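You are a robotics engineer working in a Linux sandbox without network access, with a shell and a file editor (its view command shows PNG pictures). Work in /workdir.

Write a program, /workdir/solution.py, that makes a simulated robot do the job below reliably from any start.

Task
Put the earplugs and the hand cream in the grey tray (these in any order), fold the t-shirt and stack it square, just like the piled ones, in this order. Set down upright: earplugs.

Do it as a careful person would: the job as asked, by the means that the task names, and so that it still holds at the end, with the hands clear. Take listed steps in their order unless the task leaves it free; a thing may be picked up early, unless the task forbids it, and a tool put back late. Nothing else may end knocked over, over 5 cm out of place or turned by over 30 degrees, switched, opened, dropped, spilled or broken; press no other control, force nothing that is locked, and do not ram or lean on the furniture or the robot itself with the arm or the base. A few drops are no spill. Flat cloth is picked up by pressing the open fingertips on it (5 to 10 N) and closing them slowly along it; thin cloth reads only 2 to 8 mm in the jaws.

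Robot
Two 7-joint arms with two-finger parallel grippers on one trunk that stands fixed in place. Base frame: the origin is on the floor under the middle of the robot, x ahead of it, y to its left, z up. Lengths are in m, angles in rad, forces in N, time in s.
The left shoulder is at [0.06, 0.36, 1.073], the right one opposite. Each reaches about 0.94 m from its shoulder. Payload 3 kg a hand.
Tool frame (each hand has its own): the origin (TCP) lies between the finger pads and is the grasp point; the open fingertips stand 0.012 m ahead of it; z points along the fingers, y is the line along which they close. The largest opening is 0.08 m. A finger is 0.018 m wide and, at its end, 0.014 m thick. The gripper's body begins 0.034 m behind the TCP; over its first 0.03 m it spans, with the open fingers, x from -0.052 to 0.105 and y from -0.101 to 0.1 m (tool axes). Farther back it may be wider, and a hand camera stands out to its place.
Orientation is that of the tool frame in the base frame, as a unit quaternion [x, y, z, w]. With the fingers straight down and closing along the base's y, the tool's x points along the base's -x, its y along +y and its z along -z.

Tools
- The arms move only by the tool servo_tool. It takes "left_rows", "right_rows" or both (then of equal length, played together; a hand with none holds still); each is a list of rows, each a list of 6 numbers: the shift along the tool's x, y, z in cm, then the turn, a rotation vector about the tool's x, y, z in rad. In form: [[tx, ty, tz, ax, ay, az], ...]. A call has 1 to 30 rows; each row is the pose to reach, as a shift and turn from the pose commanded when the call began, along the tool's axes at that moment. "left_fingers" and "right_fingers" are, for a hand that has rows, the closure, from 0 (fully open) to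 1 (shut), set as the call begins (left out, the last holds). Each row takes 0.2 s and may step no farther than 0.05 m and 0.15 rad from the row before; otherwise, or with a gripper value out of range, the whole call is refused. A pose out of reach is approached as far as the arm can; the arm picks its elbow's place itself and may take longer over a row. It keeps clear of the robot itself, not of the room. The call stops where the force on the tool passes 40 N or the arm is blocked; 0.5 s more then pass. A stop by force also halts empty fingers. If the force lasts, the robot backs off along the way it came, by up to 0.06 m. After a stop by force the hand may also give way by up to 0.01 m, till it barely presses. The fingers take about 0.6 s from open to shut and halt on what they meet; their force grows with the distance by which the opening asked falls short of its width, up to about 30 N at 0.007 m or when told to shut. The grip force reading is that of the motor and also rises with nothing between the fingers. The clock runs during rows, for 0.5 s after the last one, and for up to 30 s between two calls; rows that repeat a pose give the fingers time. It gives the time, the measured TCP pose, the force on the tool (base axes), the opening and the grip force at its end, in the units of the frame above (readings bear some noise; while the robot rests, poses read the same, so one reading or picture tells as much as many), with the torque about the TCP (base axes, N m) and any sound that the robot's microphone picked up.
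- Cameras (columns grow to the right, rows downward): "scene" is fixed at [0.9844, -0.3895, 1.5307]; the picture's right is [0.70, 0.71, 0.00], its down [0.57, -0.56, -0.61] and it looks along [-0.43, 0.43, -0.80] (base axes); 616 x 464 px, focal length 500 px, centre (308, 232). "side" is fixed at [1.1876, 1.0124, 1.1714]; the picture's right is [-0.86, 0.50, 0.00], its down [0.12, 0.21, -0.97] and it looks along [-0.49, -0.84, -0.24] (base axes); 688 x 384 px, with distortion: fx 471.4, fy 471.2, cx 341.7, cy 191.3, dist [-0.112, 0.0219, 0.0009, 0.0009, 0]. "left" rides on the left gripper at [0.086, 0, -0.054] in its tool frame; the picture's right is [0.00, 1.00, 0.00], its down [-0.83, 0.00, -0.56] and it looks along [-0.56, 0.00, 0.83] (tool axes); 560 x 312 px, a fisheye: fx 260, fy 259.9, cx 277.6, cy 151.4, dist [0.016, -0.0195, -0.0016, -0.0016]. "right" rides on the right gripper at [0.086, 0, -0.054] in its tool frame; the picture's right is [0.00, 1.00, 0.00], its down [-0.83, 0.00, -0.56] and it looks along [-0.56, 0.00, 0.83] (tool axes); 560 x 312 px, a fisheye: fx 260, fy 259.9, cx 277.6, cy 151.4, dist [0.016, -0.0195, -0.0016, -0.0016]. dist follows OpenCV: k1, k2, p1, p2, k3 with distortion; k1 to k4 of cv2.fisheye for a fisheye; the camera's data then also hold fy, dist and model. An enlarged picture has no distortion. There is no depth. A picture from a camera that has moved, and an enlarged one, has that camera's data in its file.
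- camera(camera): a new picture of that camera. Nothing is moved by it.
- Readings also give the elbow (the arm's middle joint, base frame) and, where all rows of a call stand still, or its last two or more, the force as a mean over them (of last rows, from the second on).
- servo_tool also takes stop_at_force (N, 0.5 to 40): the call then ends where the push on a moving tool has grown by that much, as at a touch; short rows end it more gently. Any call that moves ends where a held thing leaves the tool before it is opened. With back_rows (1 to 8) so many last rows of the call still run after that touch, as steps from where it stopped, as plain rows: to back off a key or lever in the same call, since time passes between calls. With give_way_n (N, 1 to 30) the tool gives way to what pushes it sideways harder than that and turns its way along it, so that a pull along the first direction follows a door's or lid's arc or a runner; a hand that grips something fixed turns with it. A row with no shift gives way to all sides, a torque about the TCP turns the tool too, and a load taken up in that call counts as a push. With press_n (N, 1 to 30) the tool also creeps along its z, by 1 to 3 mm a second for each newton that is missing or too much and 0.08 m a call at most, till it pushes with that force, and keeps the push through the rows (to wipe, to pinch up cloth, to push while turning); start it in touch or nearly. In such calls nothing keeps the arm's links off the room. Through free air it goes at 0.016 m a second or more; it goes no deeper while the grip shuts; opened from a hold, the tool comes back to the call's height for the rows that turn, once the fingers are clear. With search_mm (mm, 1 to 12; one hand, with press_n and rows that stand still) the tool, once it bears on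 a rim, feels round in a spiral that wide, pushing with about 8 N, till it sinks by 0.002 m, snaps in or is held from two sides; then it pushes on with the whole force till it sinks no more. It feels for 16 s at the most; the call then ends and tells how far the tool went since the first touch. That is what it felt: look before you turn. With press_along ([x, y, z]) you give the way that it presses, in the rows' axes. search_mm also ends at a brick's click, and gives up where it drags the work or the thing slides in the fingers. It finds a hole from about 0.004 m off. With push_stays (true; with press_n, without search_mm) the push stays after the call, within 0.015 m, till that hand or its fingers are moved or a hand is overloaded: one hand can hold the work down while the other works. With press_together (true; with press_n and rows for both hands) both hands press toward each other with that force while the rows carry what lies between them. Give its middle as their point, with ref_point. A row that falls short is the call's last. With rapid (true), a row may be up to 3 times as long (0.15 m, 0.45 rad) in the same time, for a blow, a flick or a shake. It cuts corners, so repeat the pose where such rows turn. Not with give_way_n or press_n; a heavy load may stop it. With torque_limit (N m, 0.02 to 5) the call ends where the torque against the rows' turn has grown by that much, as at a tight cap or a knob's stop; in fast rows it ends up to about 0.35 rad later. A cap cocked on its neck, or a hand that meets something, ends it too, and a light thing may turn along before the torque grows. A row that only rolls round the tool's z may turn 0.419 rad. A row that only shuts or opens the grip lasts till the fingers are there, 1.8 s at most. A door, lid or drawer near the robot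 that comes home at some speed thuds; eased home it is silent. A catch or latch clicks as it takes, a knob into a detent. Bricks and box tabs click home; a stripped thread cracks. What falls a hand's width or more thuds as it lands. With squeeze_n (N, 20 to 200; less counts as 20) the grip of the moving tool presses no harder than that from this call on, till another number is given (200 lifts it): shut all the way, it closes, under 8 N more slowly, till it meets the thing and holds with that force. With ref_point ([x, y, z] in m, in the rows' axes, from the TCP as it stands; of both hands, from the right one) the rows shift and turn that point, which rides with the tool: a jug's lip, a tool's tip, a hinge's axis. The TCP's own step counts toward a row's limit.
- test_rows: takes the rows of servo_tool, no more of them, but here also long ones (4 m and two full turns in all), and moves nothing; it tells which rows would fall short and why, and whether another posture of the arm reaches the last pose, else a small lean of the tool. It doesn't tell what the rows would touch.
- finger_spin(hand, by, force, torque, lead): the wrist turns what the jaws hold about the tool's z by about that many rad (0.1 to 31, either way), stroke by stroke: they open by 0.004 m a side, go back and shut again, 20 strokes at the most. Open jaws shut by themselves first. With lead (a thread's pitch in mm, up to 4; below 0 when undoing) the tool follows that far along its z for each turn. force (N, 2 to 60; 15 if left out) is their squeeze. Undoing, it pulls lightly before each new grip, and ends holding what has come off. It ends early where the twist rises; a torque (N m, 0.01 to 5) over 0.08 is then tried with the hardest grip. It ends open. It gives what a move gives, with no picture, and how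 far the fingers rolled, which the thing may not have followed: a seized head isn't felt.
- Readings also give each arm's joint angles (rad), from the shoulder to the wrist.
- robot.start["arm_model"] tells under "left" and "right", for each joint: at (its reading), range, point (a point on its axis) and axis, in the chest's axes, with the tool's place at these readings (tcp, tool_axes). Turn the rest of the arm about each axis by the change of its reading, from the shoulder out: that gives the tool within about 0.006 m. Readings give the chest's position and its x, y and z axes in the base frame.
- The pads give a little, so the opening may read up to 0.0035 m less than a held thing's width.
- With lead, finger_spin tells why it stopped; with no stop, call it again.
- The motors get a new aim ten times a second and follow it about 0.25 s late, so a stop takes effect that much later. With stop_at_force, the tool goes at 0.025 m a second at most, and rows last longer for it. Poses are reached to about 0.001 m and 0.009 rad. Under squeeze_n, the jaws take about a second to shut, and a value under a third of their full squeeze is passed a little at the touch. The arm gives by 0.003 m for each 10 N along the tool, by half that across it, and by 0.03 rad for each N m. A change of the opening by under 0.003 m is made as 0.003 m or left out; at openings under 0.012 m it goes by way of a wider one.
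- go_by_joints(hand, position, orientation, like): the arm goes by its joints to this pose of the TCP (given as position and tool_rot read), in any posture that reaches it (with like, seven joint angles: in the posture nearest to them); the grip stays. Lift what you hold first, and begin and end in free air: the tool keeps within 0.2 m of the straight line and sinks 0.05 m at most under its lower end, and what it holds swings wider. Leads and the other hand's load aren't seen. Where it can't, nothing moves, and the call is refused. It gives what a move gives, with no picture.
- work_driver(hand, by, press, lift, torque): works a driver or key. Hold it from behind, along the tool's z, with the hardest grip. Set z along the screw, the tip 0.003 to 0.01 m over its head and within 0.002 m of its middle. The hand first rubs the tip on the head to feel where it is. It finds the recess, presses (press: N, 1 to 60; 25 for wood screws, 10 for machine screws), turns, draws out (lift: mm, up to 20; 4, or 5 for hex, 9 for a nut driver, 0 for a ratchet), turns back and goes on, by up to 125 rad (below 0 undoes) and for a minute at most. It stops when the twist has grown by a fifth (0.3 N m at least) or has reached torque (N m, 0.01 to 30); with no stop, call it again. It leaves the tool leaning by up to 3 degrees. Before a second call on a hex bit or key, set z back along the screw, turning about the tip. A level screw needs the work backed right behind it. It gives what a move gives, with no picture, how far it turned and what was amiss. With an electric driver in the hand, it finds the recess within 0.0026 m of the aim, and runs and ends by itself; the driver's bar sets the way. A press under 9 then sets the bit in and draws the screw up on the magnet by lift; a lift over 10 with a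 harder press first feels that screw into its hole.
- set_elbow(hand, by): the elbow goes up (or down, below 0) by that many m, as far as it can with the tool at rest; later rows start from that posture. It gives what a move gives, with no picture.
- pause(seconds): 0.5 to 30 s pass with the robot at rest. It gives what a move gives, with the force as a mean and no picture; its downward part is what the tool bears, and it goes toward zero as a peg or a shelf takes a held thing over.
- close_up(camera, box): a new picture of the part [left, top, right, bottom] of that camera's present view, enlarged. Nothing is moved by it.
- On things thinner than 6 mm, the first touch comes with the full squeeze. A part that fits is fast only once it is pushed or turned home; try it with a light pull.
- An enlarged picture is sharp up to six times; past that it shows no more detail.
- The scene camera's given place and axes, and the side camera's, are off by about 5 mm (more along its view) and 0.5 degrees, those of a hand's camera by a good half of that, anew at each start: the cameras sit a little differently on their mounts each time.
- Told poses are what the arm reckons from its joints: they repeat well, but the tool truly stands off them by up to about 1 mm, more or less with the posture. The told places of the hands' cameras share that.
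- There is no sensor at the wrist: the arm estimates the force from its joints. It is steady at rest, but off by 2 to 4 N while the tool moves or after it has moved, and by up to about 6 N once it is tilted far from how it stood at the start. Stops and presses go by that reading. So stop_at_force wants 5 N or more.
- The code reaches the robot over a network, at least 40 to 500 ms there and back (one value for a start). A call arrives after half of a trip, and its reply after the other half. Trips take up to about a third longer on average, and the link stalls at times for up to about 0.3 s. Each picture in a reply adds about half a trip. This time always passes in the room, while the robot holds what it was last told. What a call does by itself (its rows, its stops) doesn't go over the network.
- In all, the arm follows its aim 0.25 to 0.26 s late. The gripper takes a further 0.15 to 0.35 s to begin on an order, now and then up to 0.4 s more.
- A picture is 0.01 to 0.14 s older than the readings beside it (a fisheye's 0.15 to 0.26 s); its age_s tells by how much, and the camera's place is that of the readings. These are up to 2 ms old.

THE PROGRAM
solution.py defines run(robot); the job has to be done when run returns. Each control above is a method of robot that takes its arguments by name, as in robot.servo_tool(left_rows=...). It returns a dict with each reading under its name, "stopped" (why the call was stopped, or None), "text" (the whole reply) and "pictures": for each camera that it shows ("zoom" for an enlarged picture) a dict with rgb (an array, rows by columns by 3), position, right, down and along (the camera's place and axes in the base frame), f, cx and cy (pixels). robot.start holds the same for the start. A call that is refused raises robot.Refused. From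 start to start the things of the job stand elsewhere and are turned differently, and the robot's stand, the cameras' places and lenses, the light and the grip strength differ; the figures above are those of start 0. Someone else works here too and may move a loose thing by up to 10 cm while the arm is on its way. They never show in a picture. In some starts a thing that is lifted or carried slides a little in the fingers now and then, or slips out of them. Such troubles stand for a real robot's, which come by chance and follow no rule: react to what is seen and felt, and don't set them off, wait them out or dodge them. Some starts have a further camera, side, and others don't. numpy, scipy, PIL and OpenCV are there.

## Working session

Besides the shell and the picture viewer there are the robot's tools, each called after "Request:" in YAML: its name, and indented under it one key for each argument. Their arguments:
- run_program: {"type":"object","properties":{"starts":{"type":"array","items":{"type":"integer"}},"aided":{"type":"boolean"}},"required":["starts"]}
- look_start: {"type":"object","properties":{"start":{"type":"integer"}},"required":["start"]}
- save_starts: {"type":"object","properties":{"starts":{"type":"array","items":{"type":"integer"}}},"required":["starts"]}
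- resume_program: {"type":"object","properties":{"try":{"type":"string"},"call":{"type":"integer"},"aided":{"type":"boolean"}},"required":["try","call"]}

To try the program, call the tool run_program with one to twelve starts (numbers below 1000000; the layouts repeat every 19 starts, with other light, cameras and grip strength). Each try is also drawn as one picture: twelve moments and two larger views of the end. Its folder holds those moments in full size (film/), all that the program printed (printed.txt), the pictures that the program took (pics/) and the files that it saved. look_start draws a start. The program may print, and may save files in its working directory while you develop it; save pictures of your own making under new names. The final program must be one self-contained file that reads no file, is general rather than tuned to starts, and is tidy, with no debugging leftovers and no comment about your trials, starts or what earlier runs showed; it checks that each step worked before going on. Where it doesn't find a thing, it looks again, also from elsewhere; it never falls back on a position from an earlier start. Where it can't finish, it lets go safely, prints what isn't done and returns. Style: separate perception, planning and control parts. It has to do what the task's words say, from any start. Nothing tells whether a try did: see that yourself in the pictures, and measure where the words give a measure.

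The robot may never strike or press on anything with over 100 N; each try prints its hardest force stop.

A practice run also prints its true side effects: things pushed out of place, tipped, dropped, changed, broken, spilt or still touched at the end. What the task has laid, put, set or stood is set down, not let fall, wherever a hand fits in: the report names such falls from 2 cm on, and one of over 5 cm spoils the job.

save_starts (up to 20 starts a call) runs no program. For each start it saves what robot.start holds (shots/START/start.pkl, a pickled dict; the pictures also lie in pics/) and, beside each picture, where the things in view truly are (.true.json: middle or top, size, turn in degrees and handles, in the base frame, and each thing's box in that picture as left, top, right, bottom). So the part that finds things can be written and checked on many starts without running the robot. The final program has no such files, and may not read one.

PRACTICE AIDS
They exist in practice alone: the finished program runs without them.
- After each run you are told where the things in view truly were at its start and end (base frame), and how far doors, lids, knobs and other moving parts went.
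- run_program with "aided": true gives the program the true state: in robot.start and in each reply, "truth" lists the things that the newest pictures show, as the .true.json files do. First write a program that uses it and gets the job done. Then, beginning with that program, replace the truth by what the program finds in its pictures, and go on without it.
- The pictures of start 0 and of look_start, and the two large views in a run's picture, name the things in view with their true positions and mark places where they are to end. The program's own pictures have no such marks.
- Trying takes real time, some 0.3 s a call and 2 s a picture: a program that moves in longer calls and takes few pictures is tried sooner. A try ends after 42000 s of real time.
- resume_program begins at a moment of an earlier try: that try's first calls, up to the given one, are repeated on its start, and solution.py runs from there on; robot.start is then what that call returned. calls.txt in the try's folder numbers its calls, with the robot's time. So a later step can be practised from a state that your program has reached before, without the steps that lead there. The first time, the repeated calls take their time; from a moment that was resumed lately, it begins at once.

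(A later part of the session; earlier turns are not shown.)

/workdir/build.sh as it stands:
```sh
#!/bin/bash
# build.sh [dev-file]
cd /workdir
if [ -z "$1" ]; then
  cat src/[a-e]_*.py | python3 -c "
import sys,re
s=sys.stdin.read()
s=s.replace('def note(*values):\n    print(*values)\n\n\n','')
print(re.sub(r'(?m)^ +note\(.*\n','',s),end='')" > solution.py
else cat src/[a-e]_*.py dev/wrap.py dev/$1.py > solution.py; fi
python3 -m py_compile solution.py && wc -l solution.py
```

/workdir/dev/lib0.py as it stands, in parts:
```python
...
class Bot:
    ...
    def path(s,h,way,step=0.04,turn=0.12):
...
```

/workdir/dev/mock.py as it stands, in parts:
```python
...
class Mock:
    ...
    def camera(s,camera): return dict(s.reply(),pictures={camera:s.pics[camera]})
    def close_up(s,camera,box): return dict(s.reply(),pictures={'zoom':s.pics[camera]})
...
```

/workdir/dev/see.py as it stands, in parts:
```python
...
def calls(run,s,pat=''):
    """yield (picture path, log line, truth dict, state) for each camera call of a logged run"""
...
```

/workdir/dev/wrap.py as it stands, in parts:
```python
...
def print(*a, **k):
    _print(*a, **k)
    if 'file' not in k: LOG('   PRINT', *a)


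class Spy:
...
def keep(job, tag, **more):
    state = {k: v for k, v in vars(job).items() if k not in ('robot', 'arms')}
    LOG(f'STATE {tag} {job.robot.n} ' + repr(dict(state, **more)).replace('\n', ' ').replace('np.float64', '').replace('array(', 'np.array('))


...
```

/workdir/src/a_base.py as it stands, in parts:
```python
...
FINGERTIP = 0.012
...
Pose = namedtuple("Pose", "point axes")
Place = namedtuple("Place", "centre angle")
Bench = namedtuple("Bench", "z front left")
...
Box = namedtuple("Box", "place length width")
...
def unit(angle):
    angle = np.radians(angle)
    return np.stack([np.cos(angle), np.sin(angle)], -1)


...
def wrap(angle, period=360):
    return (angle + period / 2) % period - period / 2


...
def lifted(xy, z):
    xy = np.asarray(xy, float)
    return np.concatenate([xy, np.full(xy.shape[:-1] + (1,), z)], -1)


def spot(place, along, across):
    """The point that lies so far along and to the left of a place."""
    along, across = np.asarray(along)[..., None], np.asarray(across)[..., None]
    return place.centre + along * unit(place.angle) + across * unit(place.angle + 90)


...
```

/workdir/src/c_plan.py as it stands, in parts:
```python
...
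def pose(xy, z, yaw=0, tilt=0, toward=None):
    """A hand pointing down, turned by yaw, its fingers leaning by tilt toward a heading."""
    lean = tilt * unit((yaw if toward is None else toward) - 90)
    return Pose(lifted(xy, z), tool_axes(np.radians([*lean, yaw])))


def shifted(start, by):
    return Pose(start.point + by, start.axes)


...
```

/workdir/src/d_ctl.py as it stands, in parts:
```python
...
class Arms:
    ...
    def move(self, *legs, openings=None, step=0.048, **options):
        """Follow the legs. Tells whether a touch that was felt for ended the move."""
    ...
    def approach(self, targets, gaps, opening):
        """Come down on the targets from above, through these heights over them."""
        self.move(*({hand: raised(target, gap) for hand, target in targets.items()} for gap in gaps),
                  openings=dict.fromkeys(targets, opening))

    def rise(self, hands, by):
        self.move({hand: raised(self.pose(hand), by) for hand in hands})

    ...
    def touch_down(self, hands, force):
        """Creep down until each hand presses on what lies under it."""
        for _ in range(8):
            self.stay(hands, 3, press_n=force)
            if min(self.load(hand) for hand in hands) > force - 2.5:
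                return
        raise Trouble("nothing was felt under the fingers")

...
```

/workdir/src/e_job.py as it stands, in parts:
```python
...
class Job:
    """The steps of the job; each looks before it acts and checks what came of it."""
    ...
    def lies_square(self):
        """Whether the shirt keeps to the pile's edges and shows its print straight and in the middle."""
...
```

View /workdir/v/o.png

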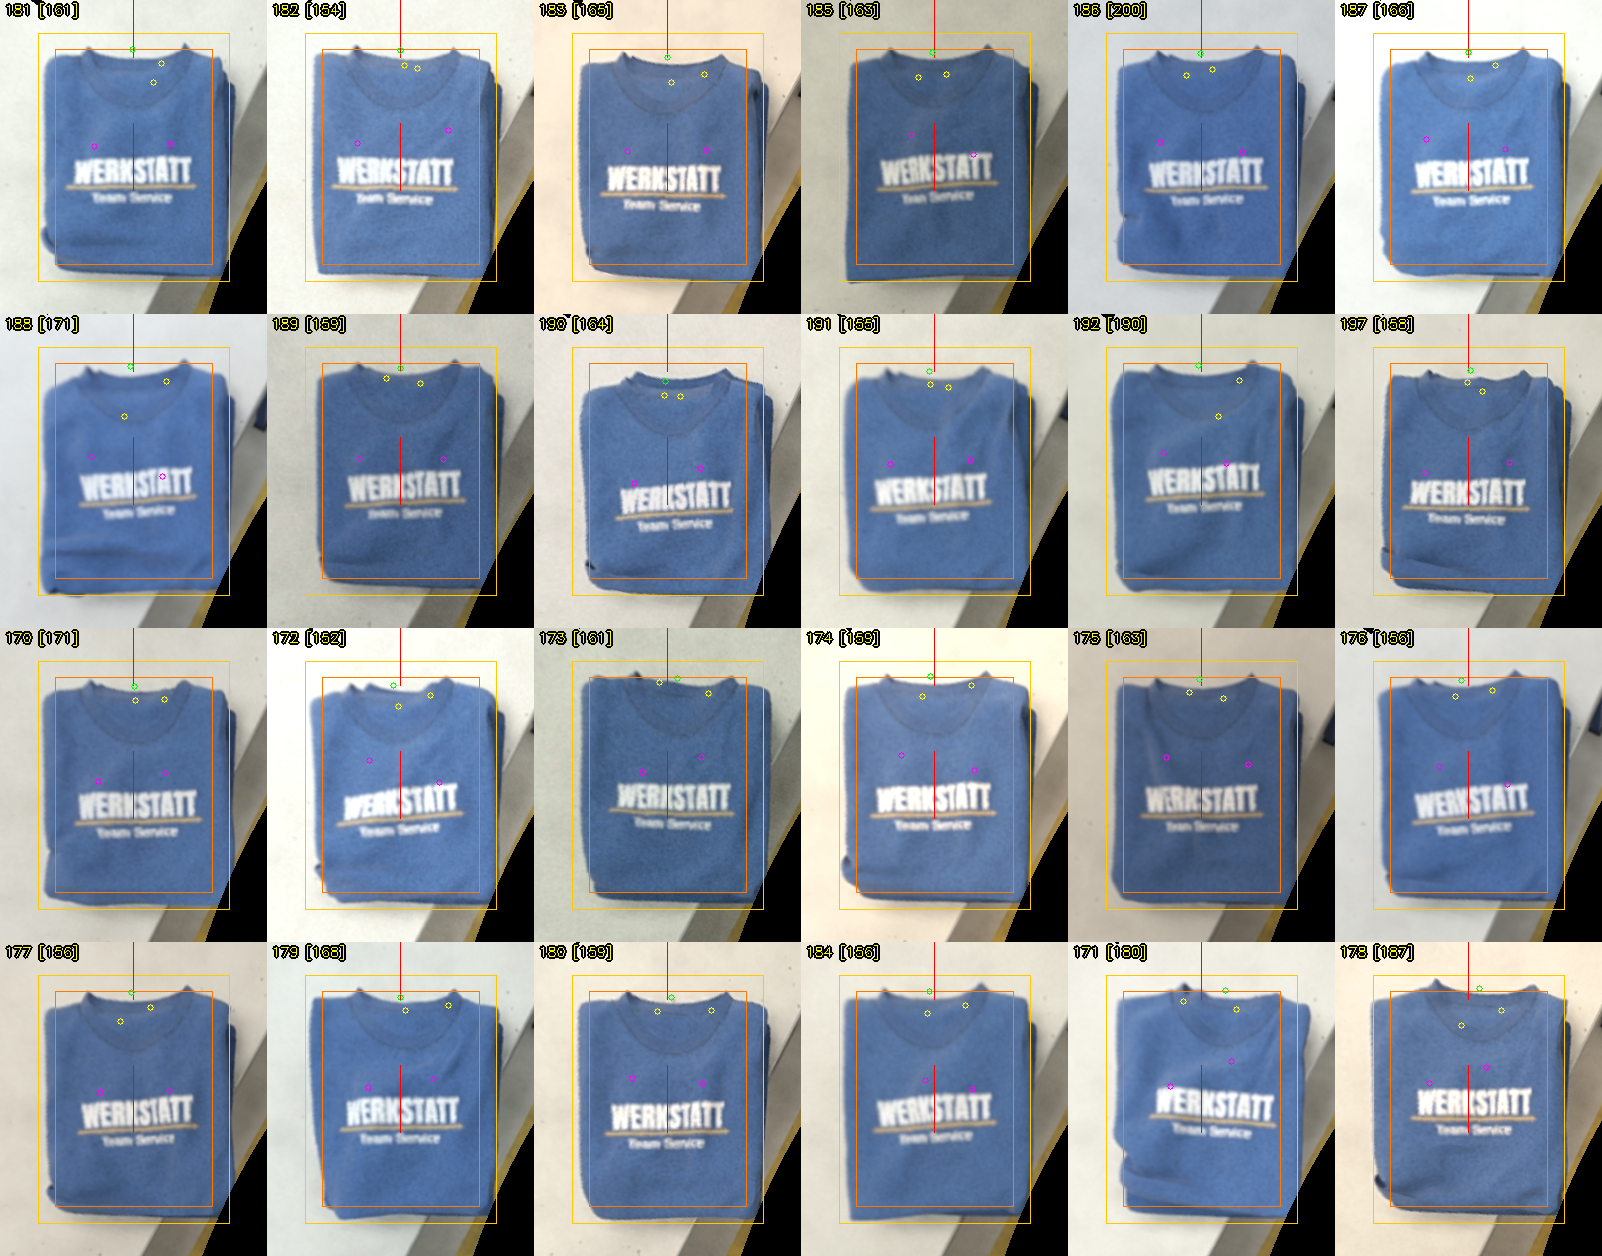

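```bash
cd /workdir && X=0.48,0.72 Y=-0.25,0.35 R=0.00085 C=2 python3 dev/uv.py 071 201,204,070:190,207,209,070:185,070:188,070:192,069:170,069:178 -1; cp v/o.png v/o1.png; python3 - <<'EOF'
import glob,os,cv2,numpy as np
rows=[]
for run,s in (('071',201),('071',204),('070',190),('071',207),('071',209),('071',206)):
    fs=[f for f in sorted(glob.glob(f'/workdir/runs/{run}_start{s}/pics/*.png'))]; n=lambda f:int(os.path.basename(f)[:3])
    pairs=[(a,b) for a,b in zip(fs,fs[1:]) if 'left' in a and 'right' in b and n(b)==n(a)+1 and n(a)>20]
    r=[cv2.resize(cv2.imread(f),(400,223)) for p in (pairs[2],pairs[-2]) for f in p]
    cv2.putText(r[0],str(s),(4,14),0,0.5,(0,255,255),1)
    rows.append(np.hstack(r))
cv2.imwrite('/workdir/v/m.png',np.vstack(rows))
EOF
```

```text
(no output)
```

View /workdir/v/o1.png

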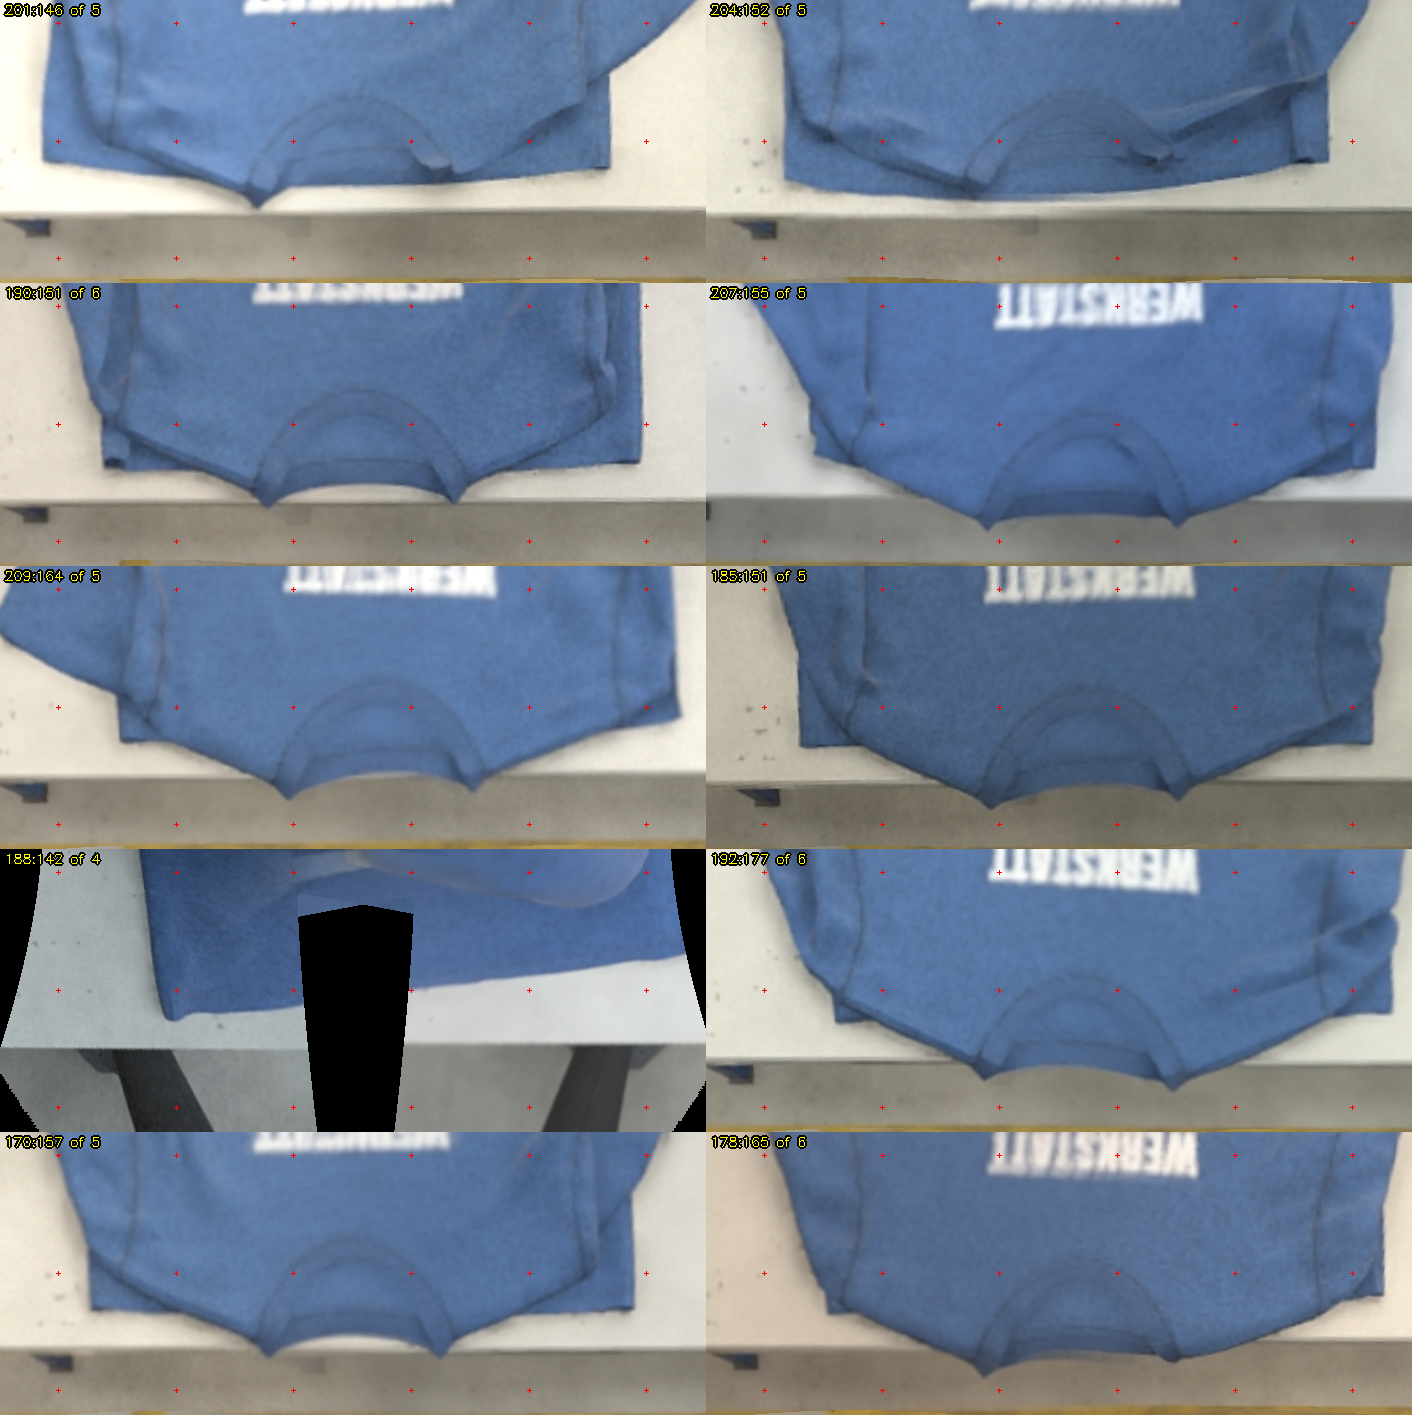

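View /workdir/v/m.png

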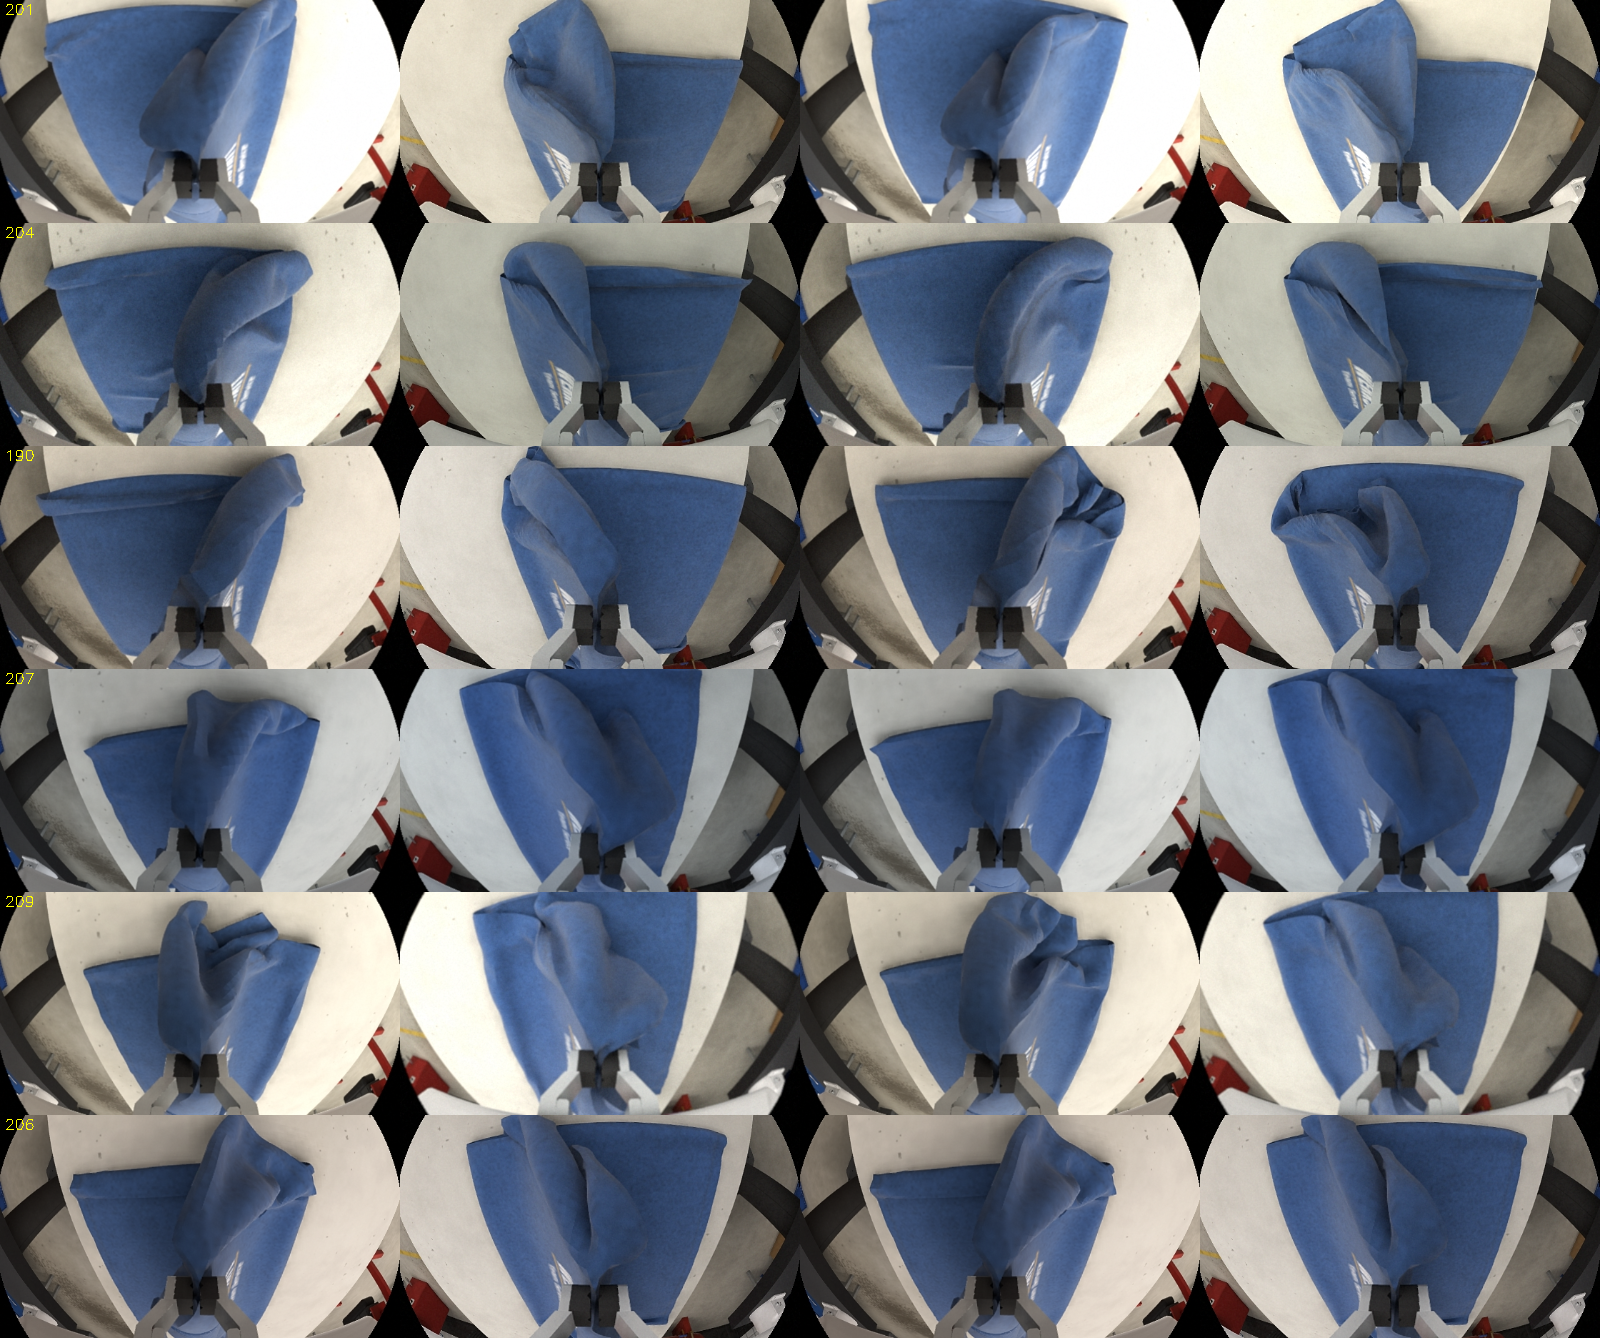

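```bash
cd /workdir && X=0.55,0.9 Y=-0.33,0.37 R=0.001 C=2 python3 dev/uv.py 071 201,204,070:190,069:170,207,209,206,200 1
```

```text
(no output)
```

View /workdir/v/o.png

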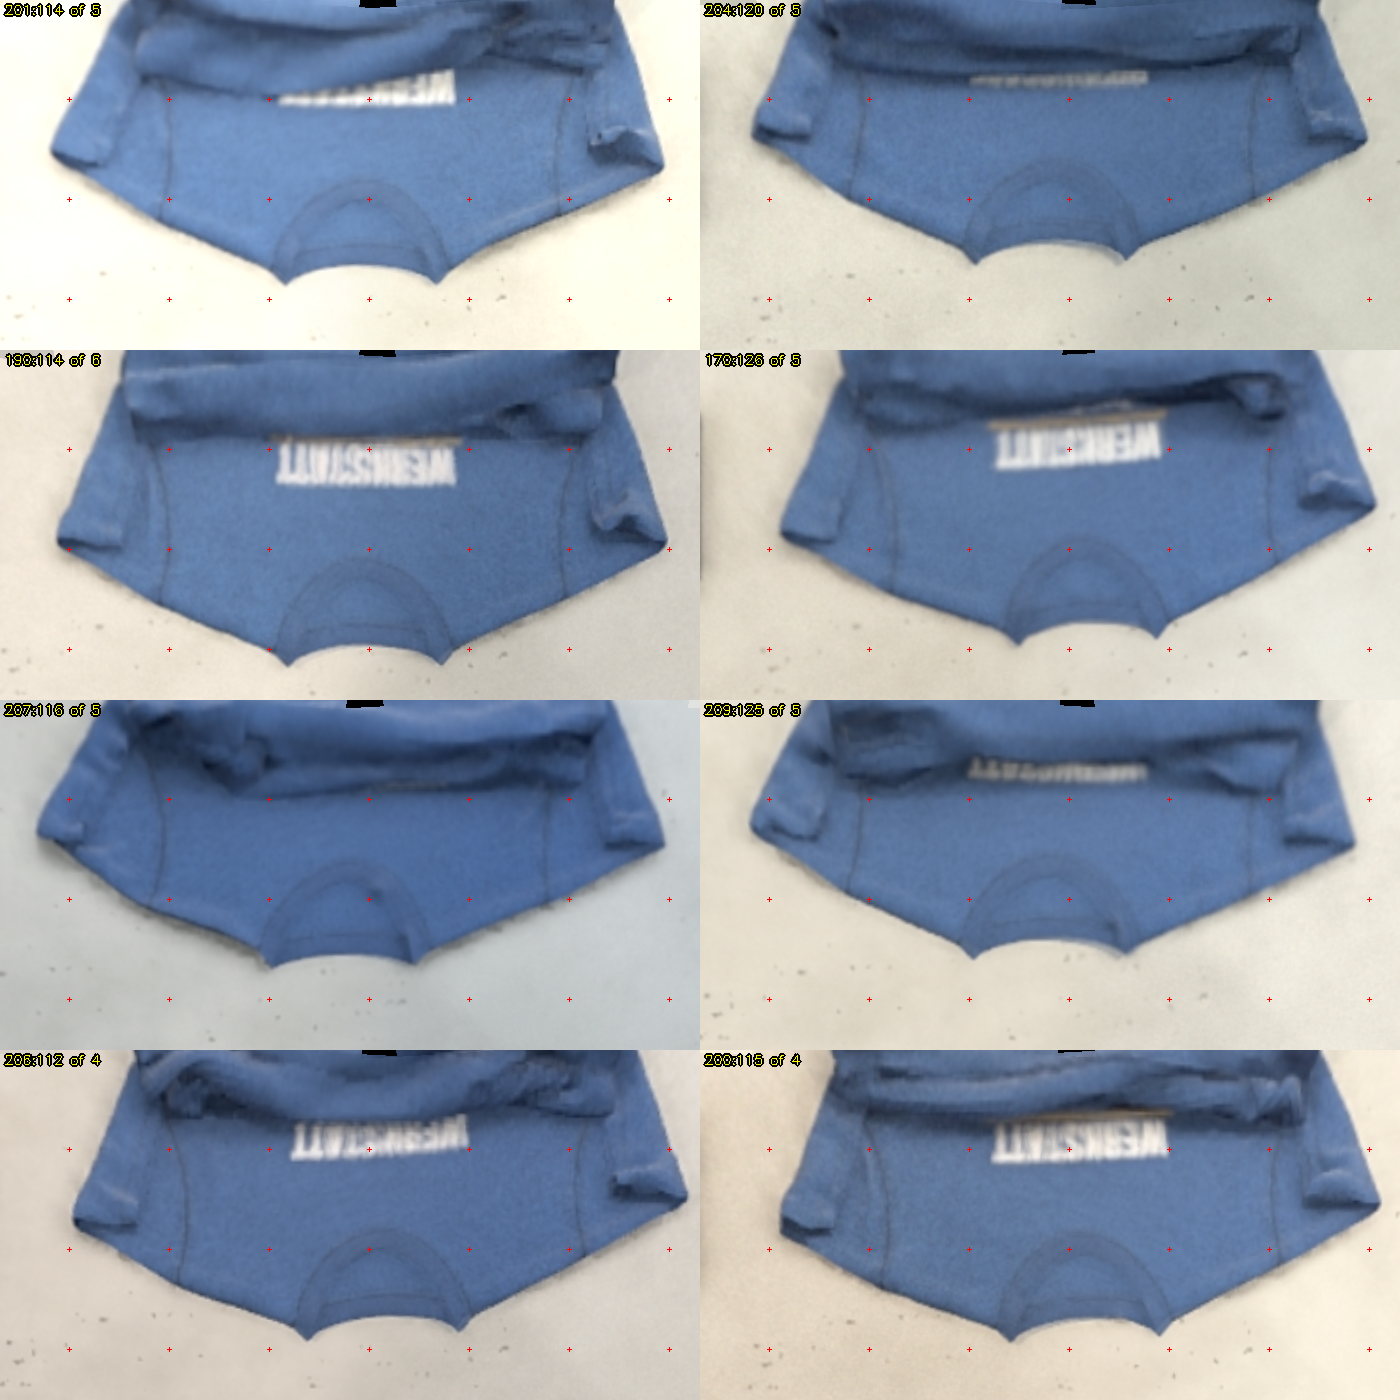

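```bash
cd /workdir && grep "STATE fold_onto_pile" runs/070_start197/log.txt | cut -c1-900; grep -A14 "STATE fold_onto_pile" runs/070_start197/log.txt | grep -v STATE | cut -c1-170; for s in 201 203 204 207 209; do echo $s; python3 - <<EOF
L=[l.split() for l in open('/workdir/runs/071_start$s/calls.txt')]
c=[i for i,l in enumerate(L) if l[-1]=='camera']
g=[(a,b) for a,b in zip(c,c[1:]) if b-a>20][-1]
print(' | '.join(' '.join(l) for l in L[g[1]-12:g[1]+1]).replace('servo_tool','').replace(' s ',' '))
EOF
done
```

```text
STATE fold_onto_pile 150 {'bench': Bench(z=(0.7404), front=(0.5400000000000001), left=(0.5420000000000007)), 'mount_shift': {'left': np.array([0.00041483, 0.00011226, 0.00331863]), 'right': np.array([-0.00137324, -0.00184263, -0.00424217])}, 'pile': Box(place=Place(centre=np.array([ 0.6294107 , -0.42894942]), angle=(-62.96976264152356)), length=(0.3297634219156263), width=(0.2688345403343903)), 'pile_home': Place(centre=np.array([ 0.76997089, -0.6614042 ]), angle=(12.389944599413534)), 'tray': Place(centre=np.array([0.70508518, 0.46534563]), angle=(-0.6529586758792476)), 'tray_home': Place(centre=np.array([0.70630446, 0.23545193]), angle=(-1.9996710942136104)), 'pile_height': (0.05819999999999998)}
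[151] pat_crease<stack_shirt<dev 8 t=358.2 w=48930 | r 0.674,-0.283,0.855 F-0,1,-1 o59.8 g0 q0.3,0.5,-0.1,2.0,0.1,0.7,-0.4
[152] pat_crease<stack_shirt<dev 2 t=361.5 w=48984 | r 0.673,-0.283,0.808 F2,2,3 o59.9 g0 q0.3,0.6,-0.1,1.9,0.1,0.6,-0.4 STOP stopped in row 2 (right hand): the force on 
[153] rise<pat_crease<stack_shirt 2 t=362.8 w=49009 | r 0.672,-0.284,0.896 F1,1,0 o59.8 g0 q0.3,0.4,-0.1,2.0,0.1,0.7,-0.4
[154] pat_crease<stack_shirt<dev 4 t=365.2 w=49024 | r 0.736,-0.407,0.853 F0,2,-2 o59.8 g0 q0.1,0.7,-0.2,1.7,0.1,0.8,-0.6
[155] pat_crease<stack_shirt<dev 2 t=368.1 w=49050 | r 0.737,-0.408,0.804 F-1,1,3 o59.8 g0 q0.1,0.8,-0.1,1.7,0.1,0.7,-0.6
[156] rise<pat_crease<stack_shirt 2 t=370.2 w=49086 | r 0.737,-0.409,0.893 F0,1,-1 o59.8 g0 q0.1,0.6,-0.2,1.7,0.1,0.9,-0.6
[157] search<lies_square<stack_shirt 8 t=372.8 w=49088 | r 0.531,-0.430,1.160 F1,2,-2 o79.8 g0 q0.1,-0.3,-0.2,2.1,-0.1,1.3,-0.1
[158] search<lies_square<stack_shirt right t=None w=49089
      T hem 0.712,-0.557,0.781 0.686,-0.557,0.780 cuff 0.702,-0.408,0.789 0.599,-0.483,0.780 neck 0.717,-0.576,0.791 top 0.829 C 0.829,-0.500 0.679,-0.254 0.440,-0.349 0.
      T folded work t-shirt 0.646,-0.442,0.769 -151.0
      T folded work t-shirt 0.633,-0.445,0.749 -154.0
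   # square 0.0069 (np.float64(-0.02668620996441615), np.float64(0.005277223785407416)) 2.0244
[159] search<see_jars<slide_tray 6 t=375.6 w=49090 | l 0.620,0.416,1.101 F-0,-0,1 o80.0 g0 q-0.1,0.0,-0.0,2.0,0.0,1.2,-0.1
201
151 290.9  | 152 293.9  | 153 295.3  | 154 297.0  | 155 299.5  | 156 302.7  | 157 305.3  | 158 306.3  | 159 308.4  | 160 311.1  | 161 312.8  | 162 315.0  | 163 315.1 camera
203
145 285.1  | 146 288.1  | 147 289.3  | 148 290.5  | 149 292.9  | 150 295.4  | 151 298.0  | 152 299.7  | 153 301.3  | 154 303.9  | 155 304.9  | 156 307.1  | 157 307.2 camera
204
157 314.6  | 158 317.8  | 159 319.0  | 160 320.8  | 161 323.3  | 162 325.9  | 163 328.9  | 164 329.9  | 165 331.3  | 166 334.0  | 167 335.0  | 168 337.4  | 169 337.6 camera
207
161 300.8  | 162 303.8  | 163 304.9  | 164 306.6  | 165 309.0  | 166 311.9  | 167 314.4  | 168 316.1  | 169 317.6  | 170 320.2  | 171 321.1  | 172 323.5  | 173 323.5 camera
209
166 360.4  | 167 363.8  | 168 365.4  | 169 367.3  | 170 369.9  | 171 373.3  | 172 376.1  | 173 378.1  | 174 379.7  | 175 382.5  | 176 383.9  | 177 386.4  | 178 386.7 camera
```

```bash
cd /workdir && cat > dev/r_sm.py <<'EOF'
def zoom(job, cam, point, half):
    d = job.cams.get(cam) or job.robot.camera(camera=cam)['pictures'][cam]
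    job.cams[cam] = d
    q = (np.array(point) - d['position']) @ np.array([d['right'], d['down'], d['along']]).T
    H, W = d['rgb'].shape[:2]
    u, v, r = d['cx'] + d['f'] * q[0] / q[2], d['cy'] + d['f'] * q[1] / q[2], d['f'] * half / q[2]
    r = min(r, W / 2 - 1, H / 1.5 - 1)
    u, v = np.clip(u, r, W - r), np.clip(v, 0.75 * r, H - 0.75 * r)
    job.robot.close_up(camera=cam, box=[int(u - r), int(v - 0.75 * r), int(u + r), int(v + 0.75 * r)])

def smooth(arms, hand, held, z, way, first=0.02, last=0.08, tilt=5, force=8):
    """One finger presses at a spot while the other strokes away from it."""
    axes = pose(held, z, wrap(way + 90 - 20, 180) + 20, tilt, way).axes
    away = axes[:, 1] * np.sign(axes[:2, 1] @ unit(way))
    at = lambda opening: Pose(lifted(held, z) - FINGERTIP * axes[:, 2] + away * (opening / 2 + 0.007), axes)
    arms.approach({hand: at(first)}, (0.08, 0.03, 0.01), first)
    arms.touch_down([hand], force)
    for opening in np.arange(first + 0.012, last + 0.001, 0.012):
        arms.move({hand: shifted(arms.pose(hand), 0.006 * away)}, openings={hand: opening}, press_n=force)
    arms.rise([hand], 0.09)

def dev(robot):
    job = Job(Spy(robot)); job.cams = {}
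    rep = job.robot.camera(camera='scene'); job.cams['scene'] = rep['pictures']['scene']
    T = rep['truth'] + job.robot.camera(camera='right')['truth']
    t = max((t for t in T if 'folded' in t['name']), key=lambda t: t['centre'][2])
    place = Place(np.array(t['centre'][:2]), t['yaw'] + 88.5)
    job.bench = Bench(0.7404, 0.54, 0.54); job.pile_height = 0.058
    job.pile = Box(Place(spot(place, -0.017, -0.004), place.angle), 0.33, 0.269)
    keep(job, 'x')
    place, z = job.pile.place, job.bench.z + job.pile_height
    def look():
        job.lies_square(); zoom(job, 'scene', (*place.centre, z), 0.24)
    look()
    for across in (0.095, 0.02):
        smooth(job.arms, 'right', spot(place, -0.08, across), z, place.angle + 180)
        look()
EOF
./build.sh r_sm
```

```text
1524 solution.py
```

Request:
resume_program:
  try: "071_start209"
  call: 170
  aided: true

```text
start 209: the program ran to its end; ended at 412 s after 31 calls; force stops 0; side effects: tee pile was pushed out of place; picture: runs/072_start209/film.png
truly, at the start (base frame, m): earplugs middle [0.654, -0.022, 0.763], turned -98.0 degrees; grey tray top [0.703, 0.239, 0.744], turned -80.0 degrees; hand cream middle [0.748, 0.084, 0.755], turned -23.0 degrees; work t-shirt middle [0.79, -0.241, 0.757], its own corners (two of the hem, then the upper outer ends) [[0.758, -0.388, 0.742], [0.78, -0.382, 0.741], [0.596, -0.181, 0.741], [0.687, -0.274, 0.746]], the middle of its top edge [0.854, 0.012, 0.746], 32% lying open; grey tray middle [0.703, 0.239, 0.752], turned -80.0 degrees
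truly, at the end (base frame, m): earplugs middle [0.748, 0.467, 0.767], turned -54.0 degrees; grey tray top [0.704, 0.467, 0.744], turned -90.0 degrees; hand cream middle [0.685, 0.468, 0.759], turned -38.0 degrees; work t-shirt middle [0.644, -0.419, 0.791], its own corners (two of the hem, then the upper outer ends) [[0.701, -0.524, 0.781], [0.688, -0.582, 0.782], [0.715, -0.432, 0.796], [0.613, -0.469, 0.78]], the middle of its top edge [0.733, -0.573, 0.781], 28% lying open; folded work t-shirt middle [0.646, -0.436, 0.769], turned -153.0 degrees; folded work t-shirt middle [0.633, -0.44, 0.749], turned -155.0 degrees
```

```bash
cd /workdir && grep -v "STATE\|folded" runs/072_start209/log.txt | cut -c1-100; ls runs/072_start209/pics | grep png | tr '\n' ' '; cat > dev/sm.sh <<'EOF'
#!/bin/bash
# sm.sh run:start,... indices
cd /workdir
python3 - "$@" <<'PY'
import sys,os,glob,cv2,numpy as np
rows=[]
for rs in sys.argv[1].split(','):
    r,s=rs.split(':'); n=len(sys.argv[2].split(','))
    os.system(f'R=0.0013 C={n} python3 dev/pv.py {r} {s} lies_square,0.80 {sys.argv[2]}')
    a=cv2.imread('v/o.png'); zs=sorted(glob.glob(f'runs/{r}_start{s}/pics/*zoom*.png')); zs=[zs[0],zs[-1]] if zs else []
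    rows.append(np.hstack([a]+[cv2.resize(cv2.imread(f),(a.shape[0]*4//3,a.shape[0]))[:,50:-50] for f in zs]))
w=max(r.shape[1] for r in rows)
cv2.imwrite('v/o.png',np.vstack([np.pad(r,((0,0),(0,w-r.shape[1]),(0,0))) for r in rows]))
PY
EOF
chmod +x dev/sm.sh; dev/sm.sh 072:209 0,1,2
```

```text
[1] dev<<module><_run_code scene t=None w=55643
      T hem 0.701,-0.528,0.781 0.686,-0.586,0.782 cuff 0.715,-0.436,0.796 0.613,-0.470,0.780 neck 0.
[2] dev<<module><_run_code right t=None w=55644
      T hem 0.701,-0.528,0.781 0.686,-0.586,0.782 cuff 0.715,-0.436,0.796 0.613,-0.470,0.780 neck 0.
[3] search<lies_square<look 1 t=371.9 w=55645 | r 0.535,-0.424,1.160 F-3,-2,-1 o80.1 g0 q0.1,-0.3,-0
[4] search<lies_square<look right t=None w=55645
      T hem 0.701,-0.528,0.781 0.686,-0.586,0.782 cuff 0.715,-0.436,0.796 0.613,-0.470,0.780 neck 0.
   # square 0.0275 (np.float64(-0.005044779983702137), np.float64(0.0036853970137129613)) 6.8807
[5] zoom<look<dev scene t=None w=55646
      T hem 0.701,-0.528,0.781 0.686,-0.586,0.782 cuff 0.715,-0.436,0.796 0.613,-0.470,0.780 neck 0.
[6] approach<smooth<dev 10 t=375.6 w=55656 | r 0.679,-0.296,0.822 F-3,-1,1 o20.2 g0 q0.2,0.6,-0.1,1.
[7] touch_down<smooth<dev 3 t=377.0 w=55676 | r 0.679,-0.295,0.814 F-2,-1,3 o20.2 g0 q0.2,0.6,-0.1,1
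[8] touch_down<smooth<dev 3 t=378.4 w=55697 | r 0.679,-0.295,0.811 F-3,-1,4 o20.2 g0 q0.2,0.6,-0.1,1
[9] touch_down<smooth<dev 3 t=379.8 w=55719 | r 0.678,-0.295,0.808 F-3,-2,6 o20.2 g0 q0.2,0.6,-0.1,1
[10] smooth<dev<<module> 1 t=381.4 w=55746 | r 0.676,-0.289,0.807 F-2,-3,4 o31.9 g0 q0.2,0.6,-0.1,1.
[11] smooth<dev<<module> 1 t=382.9 w=55770 | r 0.673,-0.284,0.806 F-2,-1,3 o43.7 g0 q0.2,0.6,-0.1,1.
[12] smooth<dev<<module> 1 t=384.4 w=55794 | r 0.670,-0.278,0.805 F-2,-0,4 o55.7 g0 q0.2,0.6,-0.1,1.
[13] smooth<dev<<module> 1 t=385.9 w=55817 | r 0.668,-0.273,0.805 F-2,-1,5 o67.5 g0 q0.2,0.6,-0.1,1.
[14] smooth<dev<<module> 1 t=387.4 w=55840 | r 0.666,-0.267,0.805 F-3,-0,6 o79.2 g0 q0.2,0.6,-0.1,1.
[15] rise<smooth<dev 2 t=389.4 w=55859 | r 0.665,-0.267,0.893 F-2,-2,0 o79.5 g0 q0.2,0.4,-0.1,1.9,0.
[16] search<lies_square<look 8 t=391.8 w=55860 | r 0.535,-0.423,1.161 F-1,-2,1 o79.5 g0 q0.1,-0.3,-0
[17] search<lies_square<look right t=None w=55861
      T hem 0.701,-0.524,0.781 0.688,-0.582,0.782 cuff 0.714,-0.432,0.796 0.613,-0.469,0.780 neck 0.
   # square 0.0256 (np.float64(-0.007564585032726761), np.float64(0.0028782178083397903)) 7.9078
[18] zoom<look<dev scene t=None w=55862
      T hem 0.701,-0.524,0.781 0.688,-0.582,0.782 cuff 0.714,-0.432,0.796 0.613,-0.469,0.780 neck 0.
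[19] approach<smooth<dev 10 t=395.5 w=55866 | r 0.611,-0.329,0.821 F-2,-2,1 o20.7 g0 q0.2,0.4,-0.2,2
[20] touch_down<smooth<dev 3 t=396.9 w=55875 | r 0.610,-0.329,0.812 F-2,-1,0 o20.7 g0 q0.2,0.5,-0.1,
[21] touch_down<smooth<dev 3 t=398.9 w=55900 | r 0.611,-0.328,0.803 F-2,-0,1 o19.6 g0 q0.2,0.5,-0.1,
[22] touch_down<smooth<dev 3 t=400.3 w=55916 | r 0.611,-0.327,0.800 F-4,-1,6 o19.6 g0 q0.2,0.5,-0.1,
[23] smooth<dev<<module> 1 t=401.8 w=55939 | r 0.609,-0.323,0.800 F-2,-3,6 o31.9 g0 q0.2,0.5,-0.1,2.
[24] smooth<dev<<module> 1 t=403.4 w=55962 | r 0.606,-0.317,0.800 F-5,-1,6 o43.4 g0 q0.2,0.5,-0.1,2.
[25] smooth<dev<<module> 1 t=404.9 w=55985 | r 0.603,-0.311,0.800 F-4,-2,6 o55.2 g0 q0.2,0.5,-0.1,2.
[26] smooth<dev<<module> 1 t=406.4 w=56007 | r 0.601,-0.305,0.800 F-5,0,7 o67.8 g0 q0.2,0.5,-0.1,2.2
[27] smooth<dev<<module> 1 t=407.9 w=56031 | r 0.598,-0.300,0.801 F-3,-0,8 o79.5 g0 q0.2,0.5,-0.1,2.
[28] rise<smooth<dev 2 t=409.1 w=56046 | r 0.597,-0.302,0.887 F-1,-1,-1 o79.8 g0 q0.3,0.3,-0.2,2.2,0
[29] search<lies_square<look 7 t=411.4 w=56047 | r 0.536,-0.423,1.161 F-2,0,1 o79.8 g0 q0.2,-0.3,-0.
[30] search<lies_square<look right t=None w=56048
      T hem 0.701,-0.524,0.781 0.688,-0.582,0.782 cuff 0.715,-0.432,0.796 0.613,-0.469,0.780 neck 0.
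   # square 0.0256 (np.float64(-0.00867566394273152), np.float64(0.0033284017370426872)) 8.5194
[31] zoom<look<dev scene t=None w=56048
      T hem 0.701,-0.524,0.781 0.688,-0.582,0.782 cuff 0.715,-0.432,0.796 0.613,-0.469,0.780 neck 0.
210_scene.png 211_right.png 213_right.png 214_zoom.png 227_right.png 228_zoom.png 240_right.png 241_zoom.png Traceback (most recent call last):
  File "/workdir/dev/pv.py", line 7, in <module>
    al=list(calls(run,s,'')); pile=None; sel=[]
  File "<string>", line 26, in calls
  File "<string>", line 1, in <module>
NameError: name 'uint8' is not defined
```

```bash
cd /workdir && sed -i "s/if k not in ('robot', 'arms')/if k not in ('robot', 'arms', 'cams')/" dev/wrap.py && python3 - <<'EOF'
import re
p='/workdir/runs/072_start209/log.txt'; s=open(p).read()
s=re.sub(r"(?m), 'cams'.*$","}",s); open(p,'w').write(s)
EOF
dev/sm.sh 072:209 0,1,2; grep -o "top 0.[0-9]*" runs/072_start209/log.txt | uniq
```

```text
top 0.855
top 0.824
top 0.825
```

View /workdir/v/o.png

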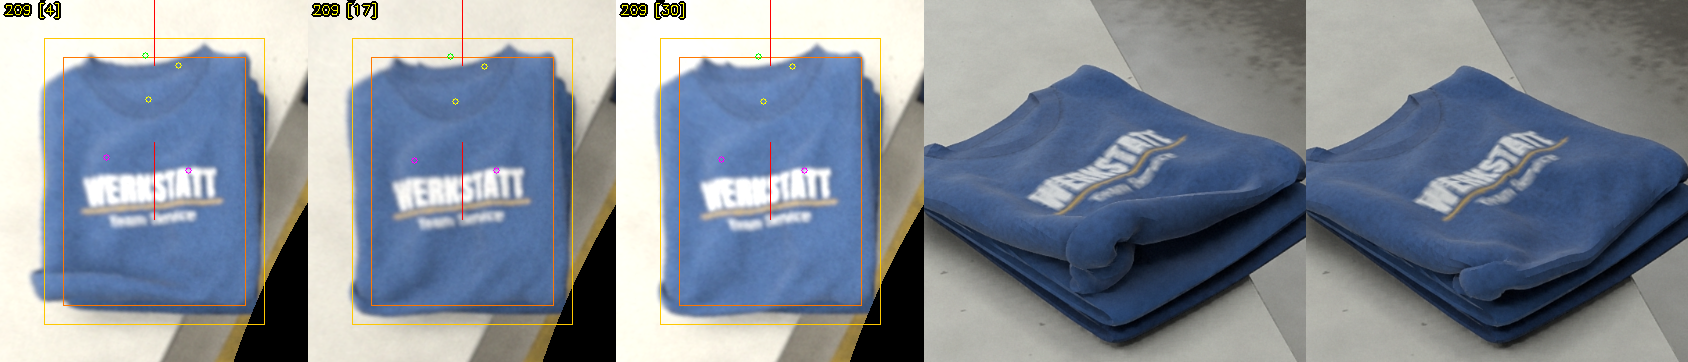

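```bash
cd /workdir && python3 - <<'EOF'
p='/workdir/dev/r_sm.py'; s=open(p).read()
s=s.replace("""    for across in (0.095, 0.02):
        smooth(job.arms, 'right', spot(place, -0.08, across), z, place.angle + 180)
""","""    for along, across in ((-0.08, 0.10), (-0.10, 0.12)):
        smooth(job.arms, 'right', spot(place, along, across), z, place.angle + 180)
""")
open(p,'w').write(s)
EOF
./build.sh r_sm
```

```text
1524 solution.py
```

Request:
resume_program:
  try: "071_start209"
  call: 170
  aided: true

```text
start 209: the program ran to its end; ended at 415 s after 32 calls; force stops 0; side effects: tee pile was pushed out of place; picture: runs/073_start209/film.png
truly, at the start (base frame, m): earplugs middle [0.654, -0.022, 0.763], turned -98.0 degrees; grey tray top [0.703, 0.239, 0.744], turned -80.0 degrees; hand cream middle [0.748, 0.084, 0.755], turned -23.0 degrees; work t-shirt middle [0.79, -0.241, 0.757], its own corners (two of the hem, then the upper outer ends) [[0.758, -0.388, 0.742], [0.78, -0.382, 0.741], [0.596, -0.181, 0.741], [0.687, -0.274, 0.746]], the middle of its top edge [0.854, 0.012, 0.746], 32% lying open; grey tray middle [0.703, 0.239, 0.752], turned -80.0 degrees
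truly, at the end (base frame, m): earplugs middle [0.748, 0.467, 0.767], turned -54.0 degrees; grey tray top [0.704, 0.467, 0.744], turned -90.0 degrees; hand cream middle [0.685, 0.468, 0.759], turned -38.0 degrees; work t-shirt middle [0.644, -0.418, 0.791], its own corners (two of the hem, then the upper outer ends) [[0.702, -0.523, 0.781], [0.689, -0.581, 0.782], [0.714, -0.431, 0.796], [0.613, -0.469, 0.78]], the middle of its top edge [0.734, -0.571, 0.781], 28% lying open; folded work t-shirt middle [0.646, -0.435, 0.769], turned -152.0 degrees; folded work t-shirt middle [0.633, -0.439, 0.749], turned -155.0 degrees
```

Request:
resume_program:
  try: "071_start201"
  call: 155
  aided: true

```text
start 201: the program ran to its end; ended at 337 s after 32 calls; force stops 0; side effects: tee pile was pushed out of place; picture: runs/074_start201/film.png
truly, at the start (base frame, m): earplugs middle [0.61, 0.093, 0.763], turned 175.0 degrees; grey tray top [0.767, 0.256, 0.744], turned -93.0 degrees; hand cream middle [0.782, 0.098, 0.755], turned -66.0 degrees; work t-shirt middle [0.79, -0.241, 0.757], its own corners (two of the hem, then the upper outer ends) [[0.758, -0.388, 0.742], [0.78, -0.382, 0.741], [0.596, -0.181, 0.741], [0.687, -0.274, 0.746]], the middle of its top edge [0.854, 0.012, 0.746], 32% lying open; grey tray middle [0.767, 0.256, 0.752], turned -93.0 degrees
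truly, at the end (base frame, m): earplugs middle [0.805, 0.478, 0.767], turned 173.0 degrees; grey tray top [0.76, 0.467, 0.744], turned -90.0 degrees; hand cream middle [0.745, 0.465, 0.759], turned -66.0 degrees; work t-shirt middle [0.643, -0.425, 0.792], its own corners (two of the hem, then the upper outer ends) [[0.767, -0.538, 0.781], [0.703, -0.562, 0.783], [0.706, -0.427, 0.796], [0.615, -0.452, 0.782]], the middle of its top edge [0.72, -0.573, 0.786], 26% lying open; folded work t-shirt middle [0.653, -0.441, 0.769], turned -152.0 degrees; folded work t-shirt middle [0.64, -0.445, 0.749], turned -154.0 degrees
```

Request:
resume_program:
  try: "071_start207"
  call: 165
  aided: true

```text
start 207: the program ran to its end; ended at 345 s after 34 calls; force stops 0; side effects: tee pile was pushed out of place; picture: runs/075_start207/film.png
truly, at the start (base frame, m): earplugs middle [0.635, 0.217, 0.763], turned -117.0 degrees; grey tray top [0.752, 0.375, 0.744], turned -68.0 degrees; hand cream middle [0.735, 0.216, 0.755], turned 11.0 degrees; work t-shirt middle [0.79, -0.141, 0.757], its own corners (two of the hem, then the upper outer ends) [[0.758, -0.288, 0.742], [0.78, -0.282, 0.741], [0.596, -0.081, 0.741], [0.687, -0.174, 0.746]], the middle of its top edge [0.854, 0.112, 0.746], 32% lying open; grey tray middle [0.752, 0.375, 0.752], turned -68.0 degrees
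truly, at the end (base frame, m): earplugs middle [0.783, 0.47, 0.767], turned -133.0 degrees; grey tray top [0.746, 0.467, 0.744], turned -90.0 degrees; hand cream middle [0.724, 0.468, 0.759], turned -5.0 degrees; work t-shirt middle [0.626, -0.409, 0.791], its own corners (two of the hem, then the upper outer ends) [[0.706, -0.499, 0.781], [0.673, -0.545, 0.781], [0.674, -0.457, 0.794], [0.594, -0.46, 0.78]], the middle of its top edge [0.735, -0.554, 0.781], 28% lying open; folded work t-shirt middle [0.642, -0.433, 0.769], turned -148.0 degrees; folded work t-shirt middle [0.629, -0.436, 0.749], turned -151.0 degrees
```

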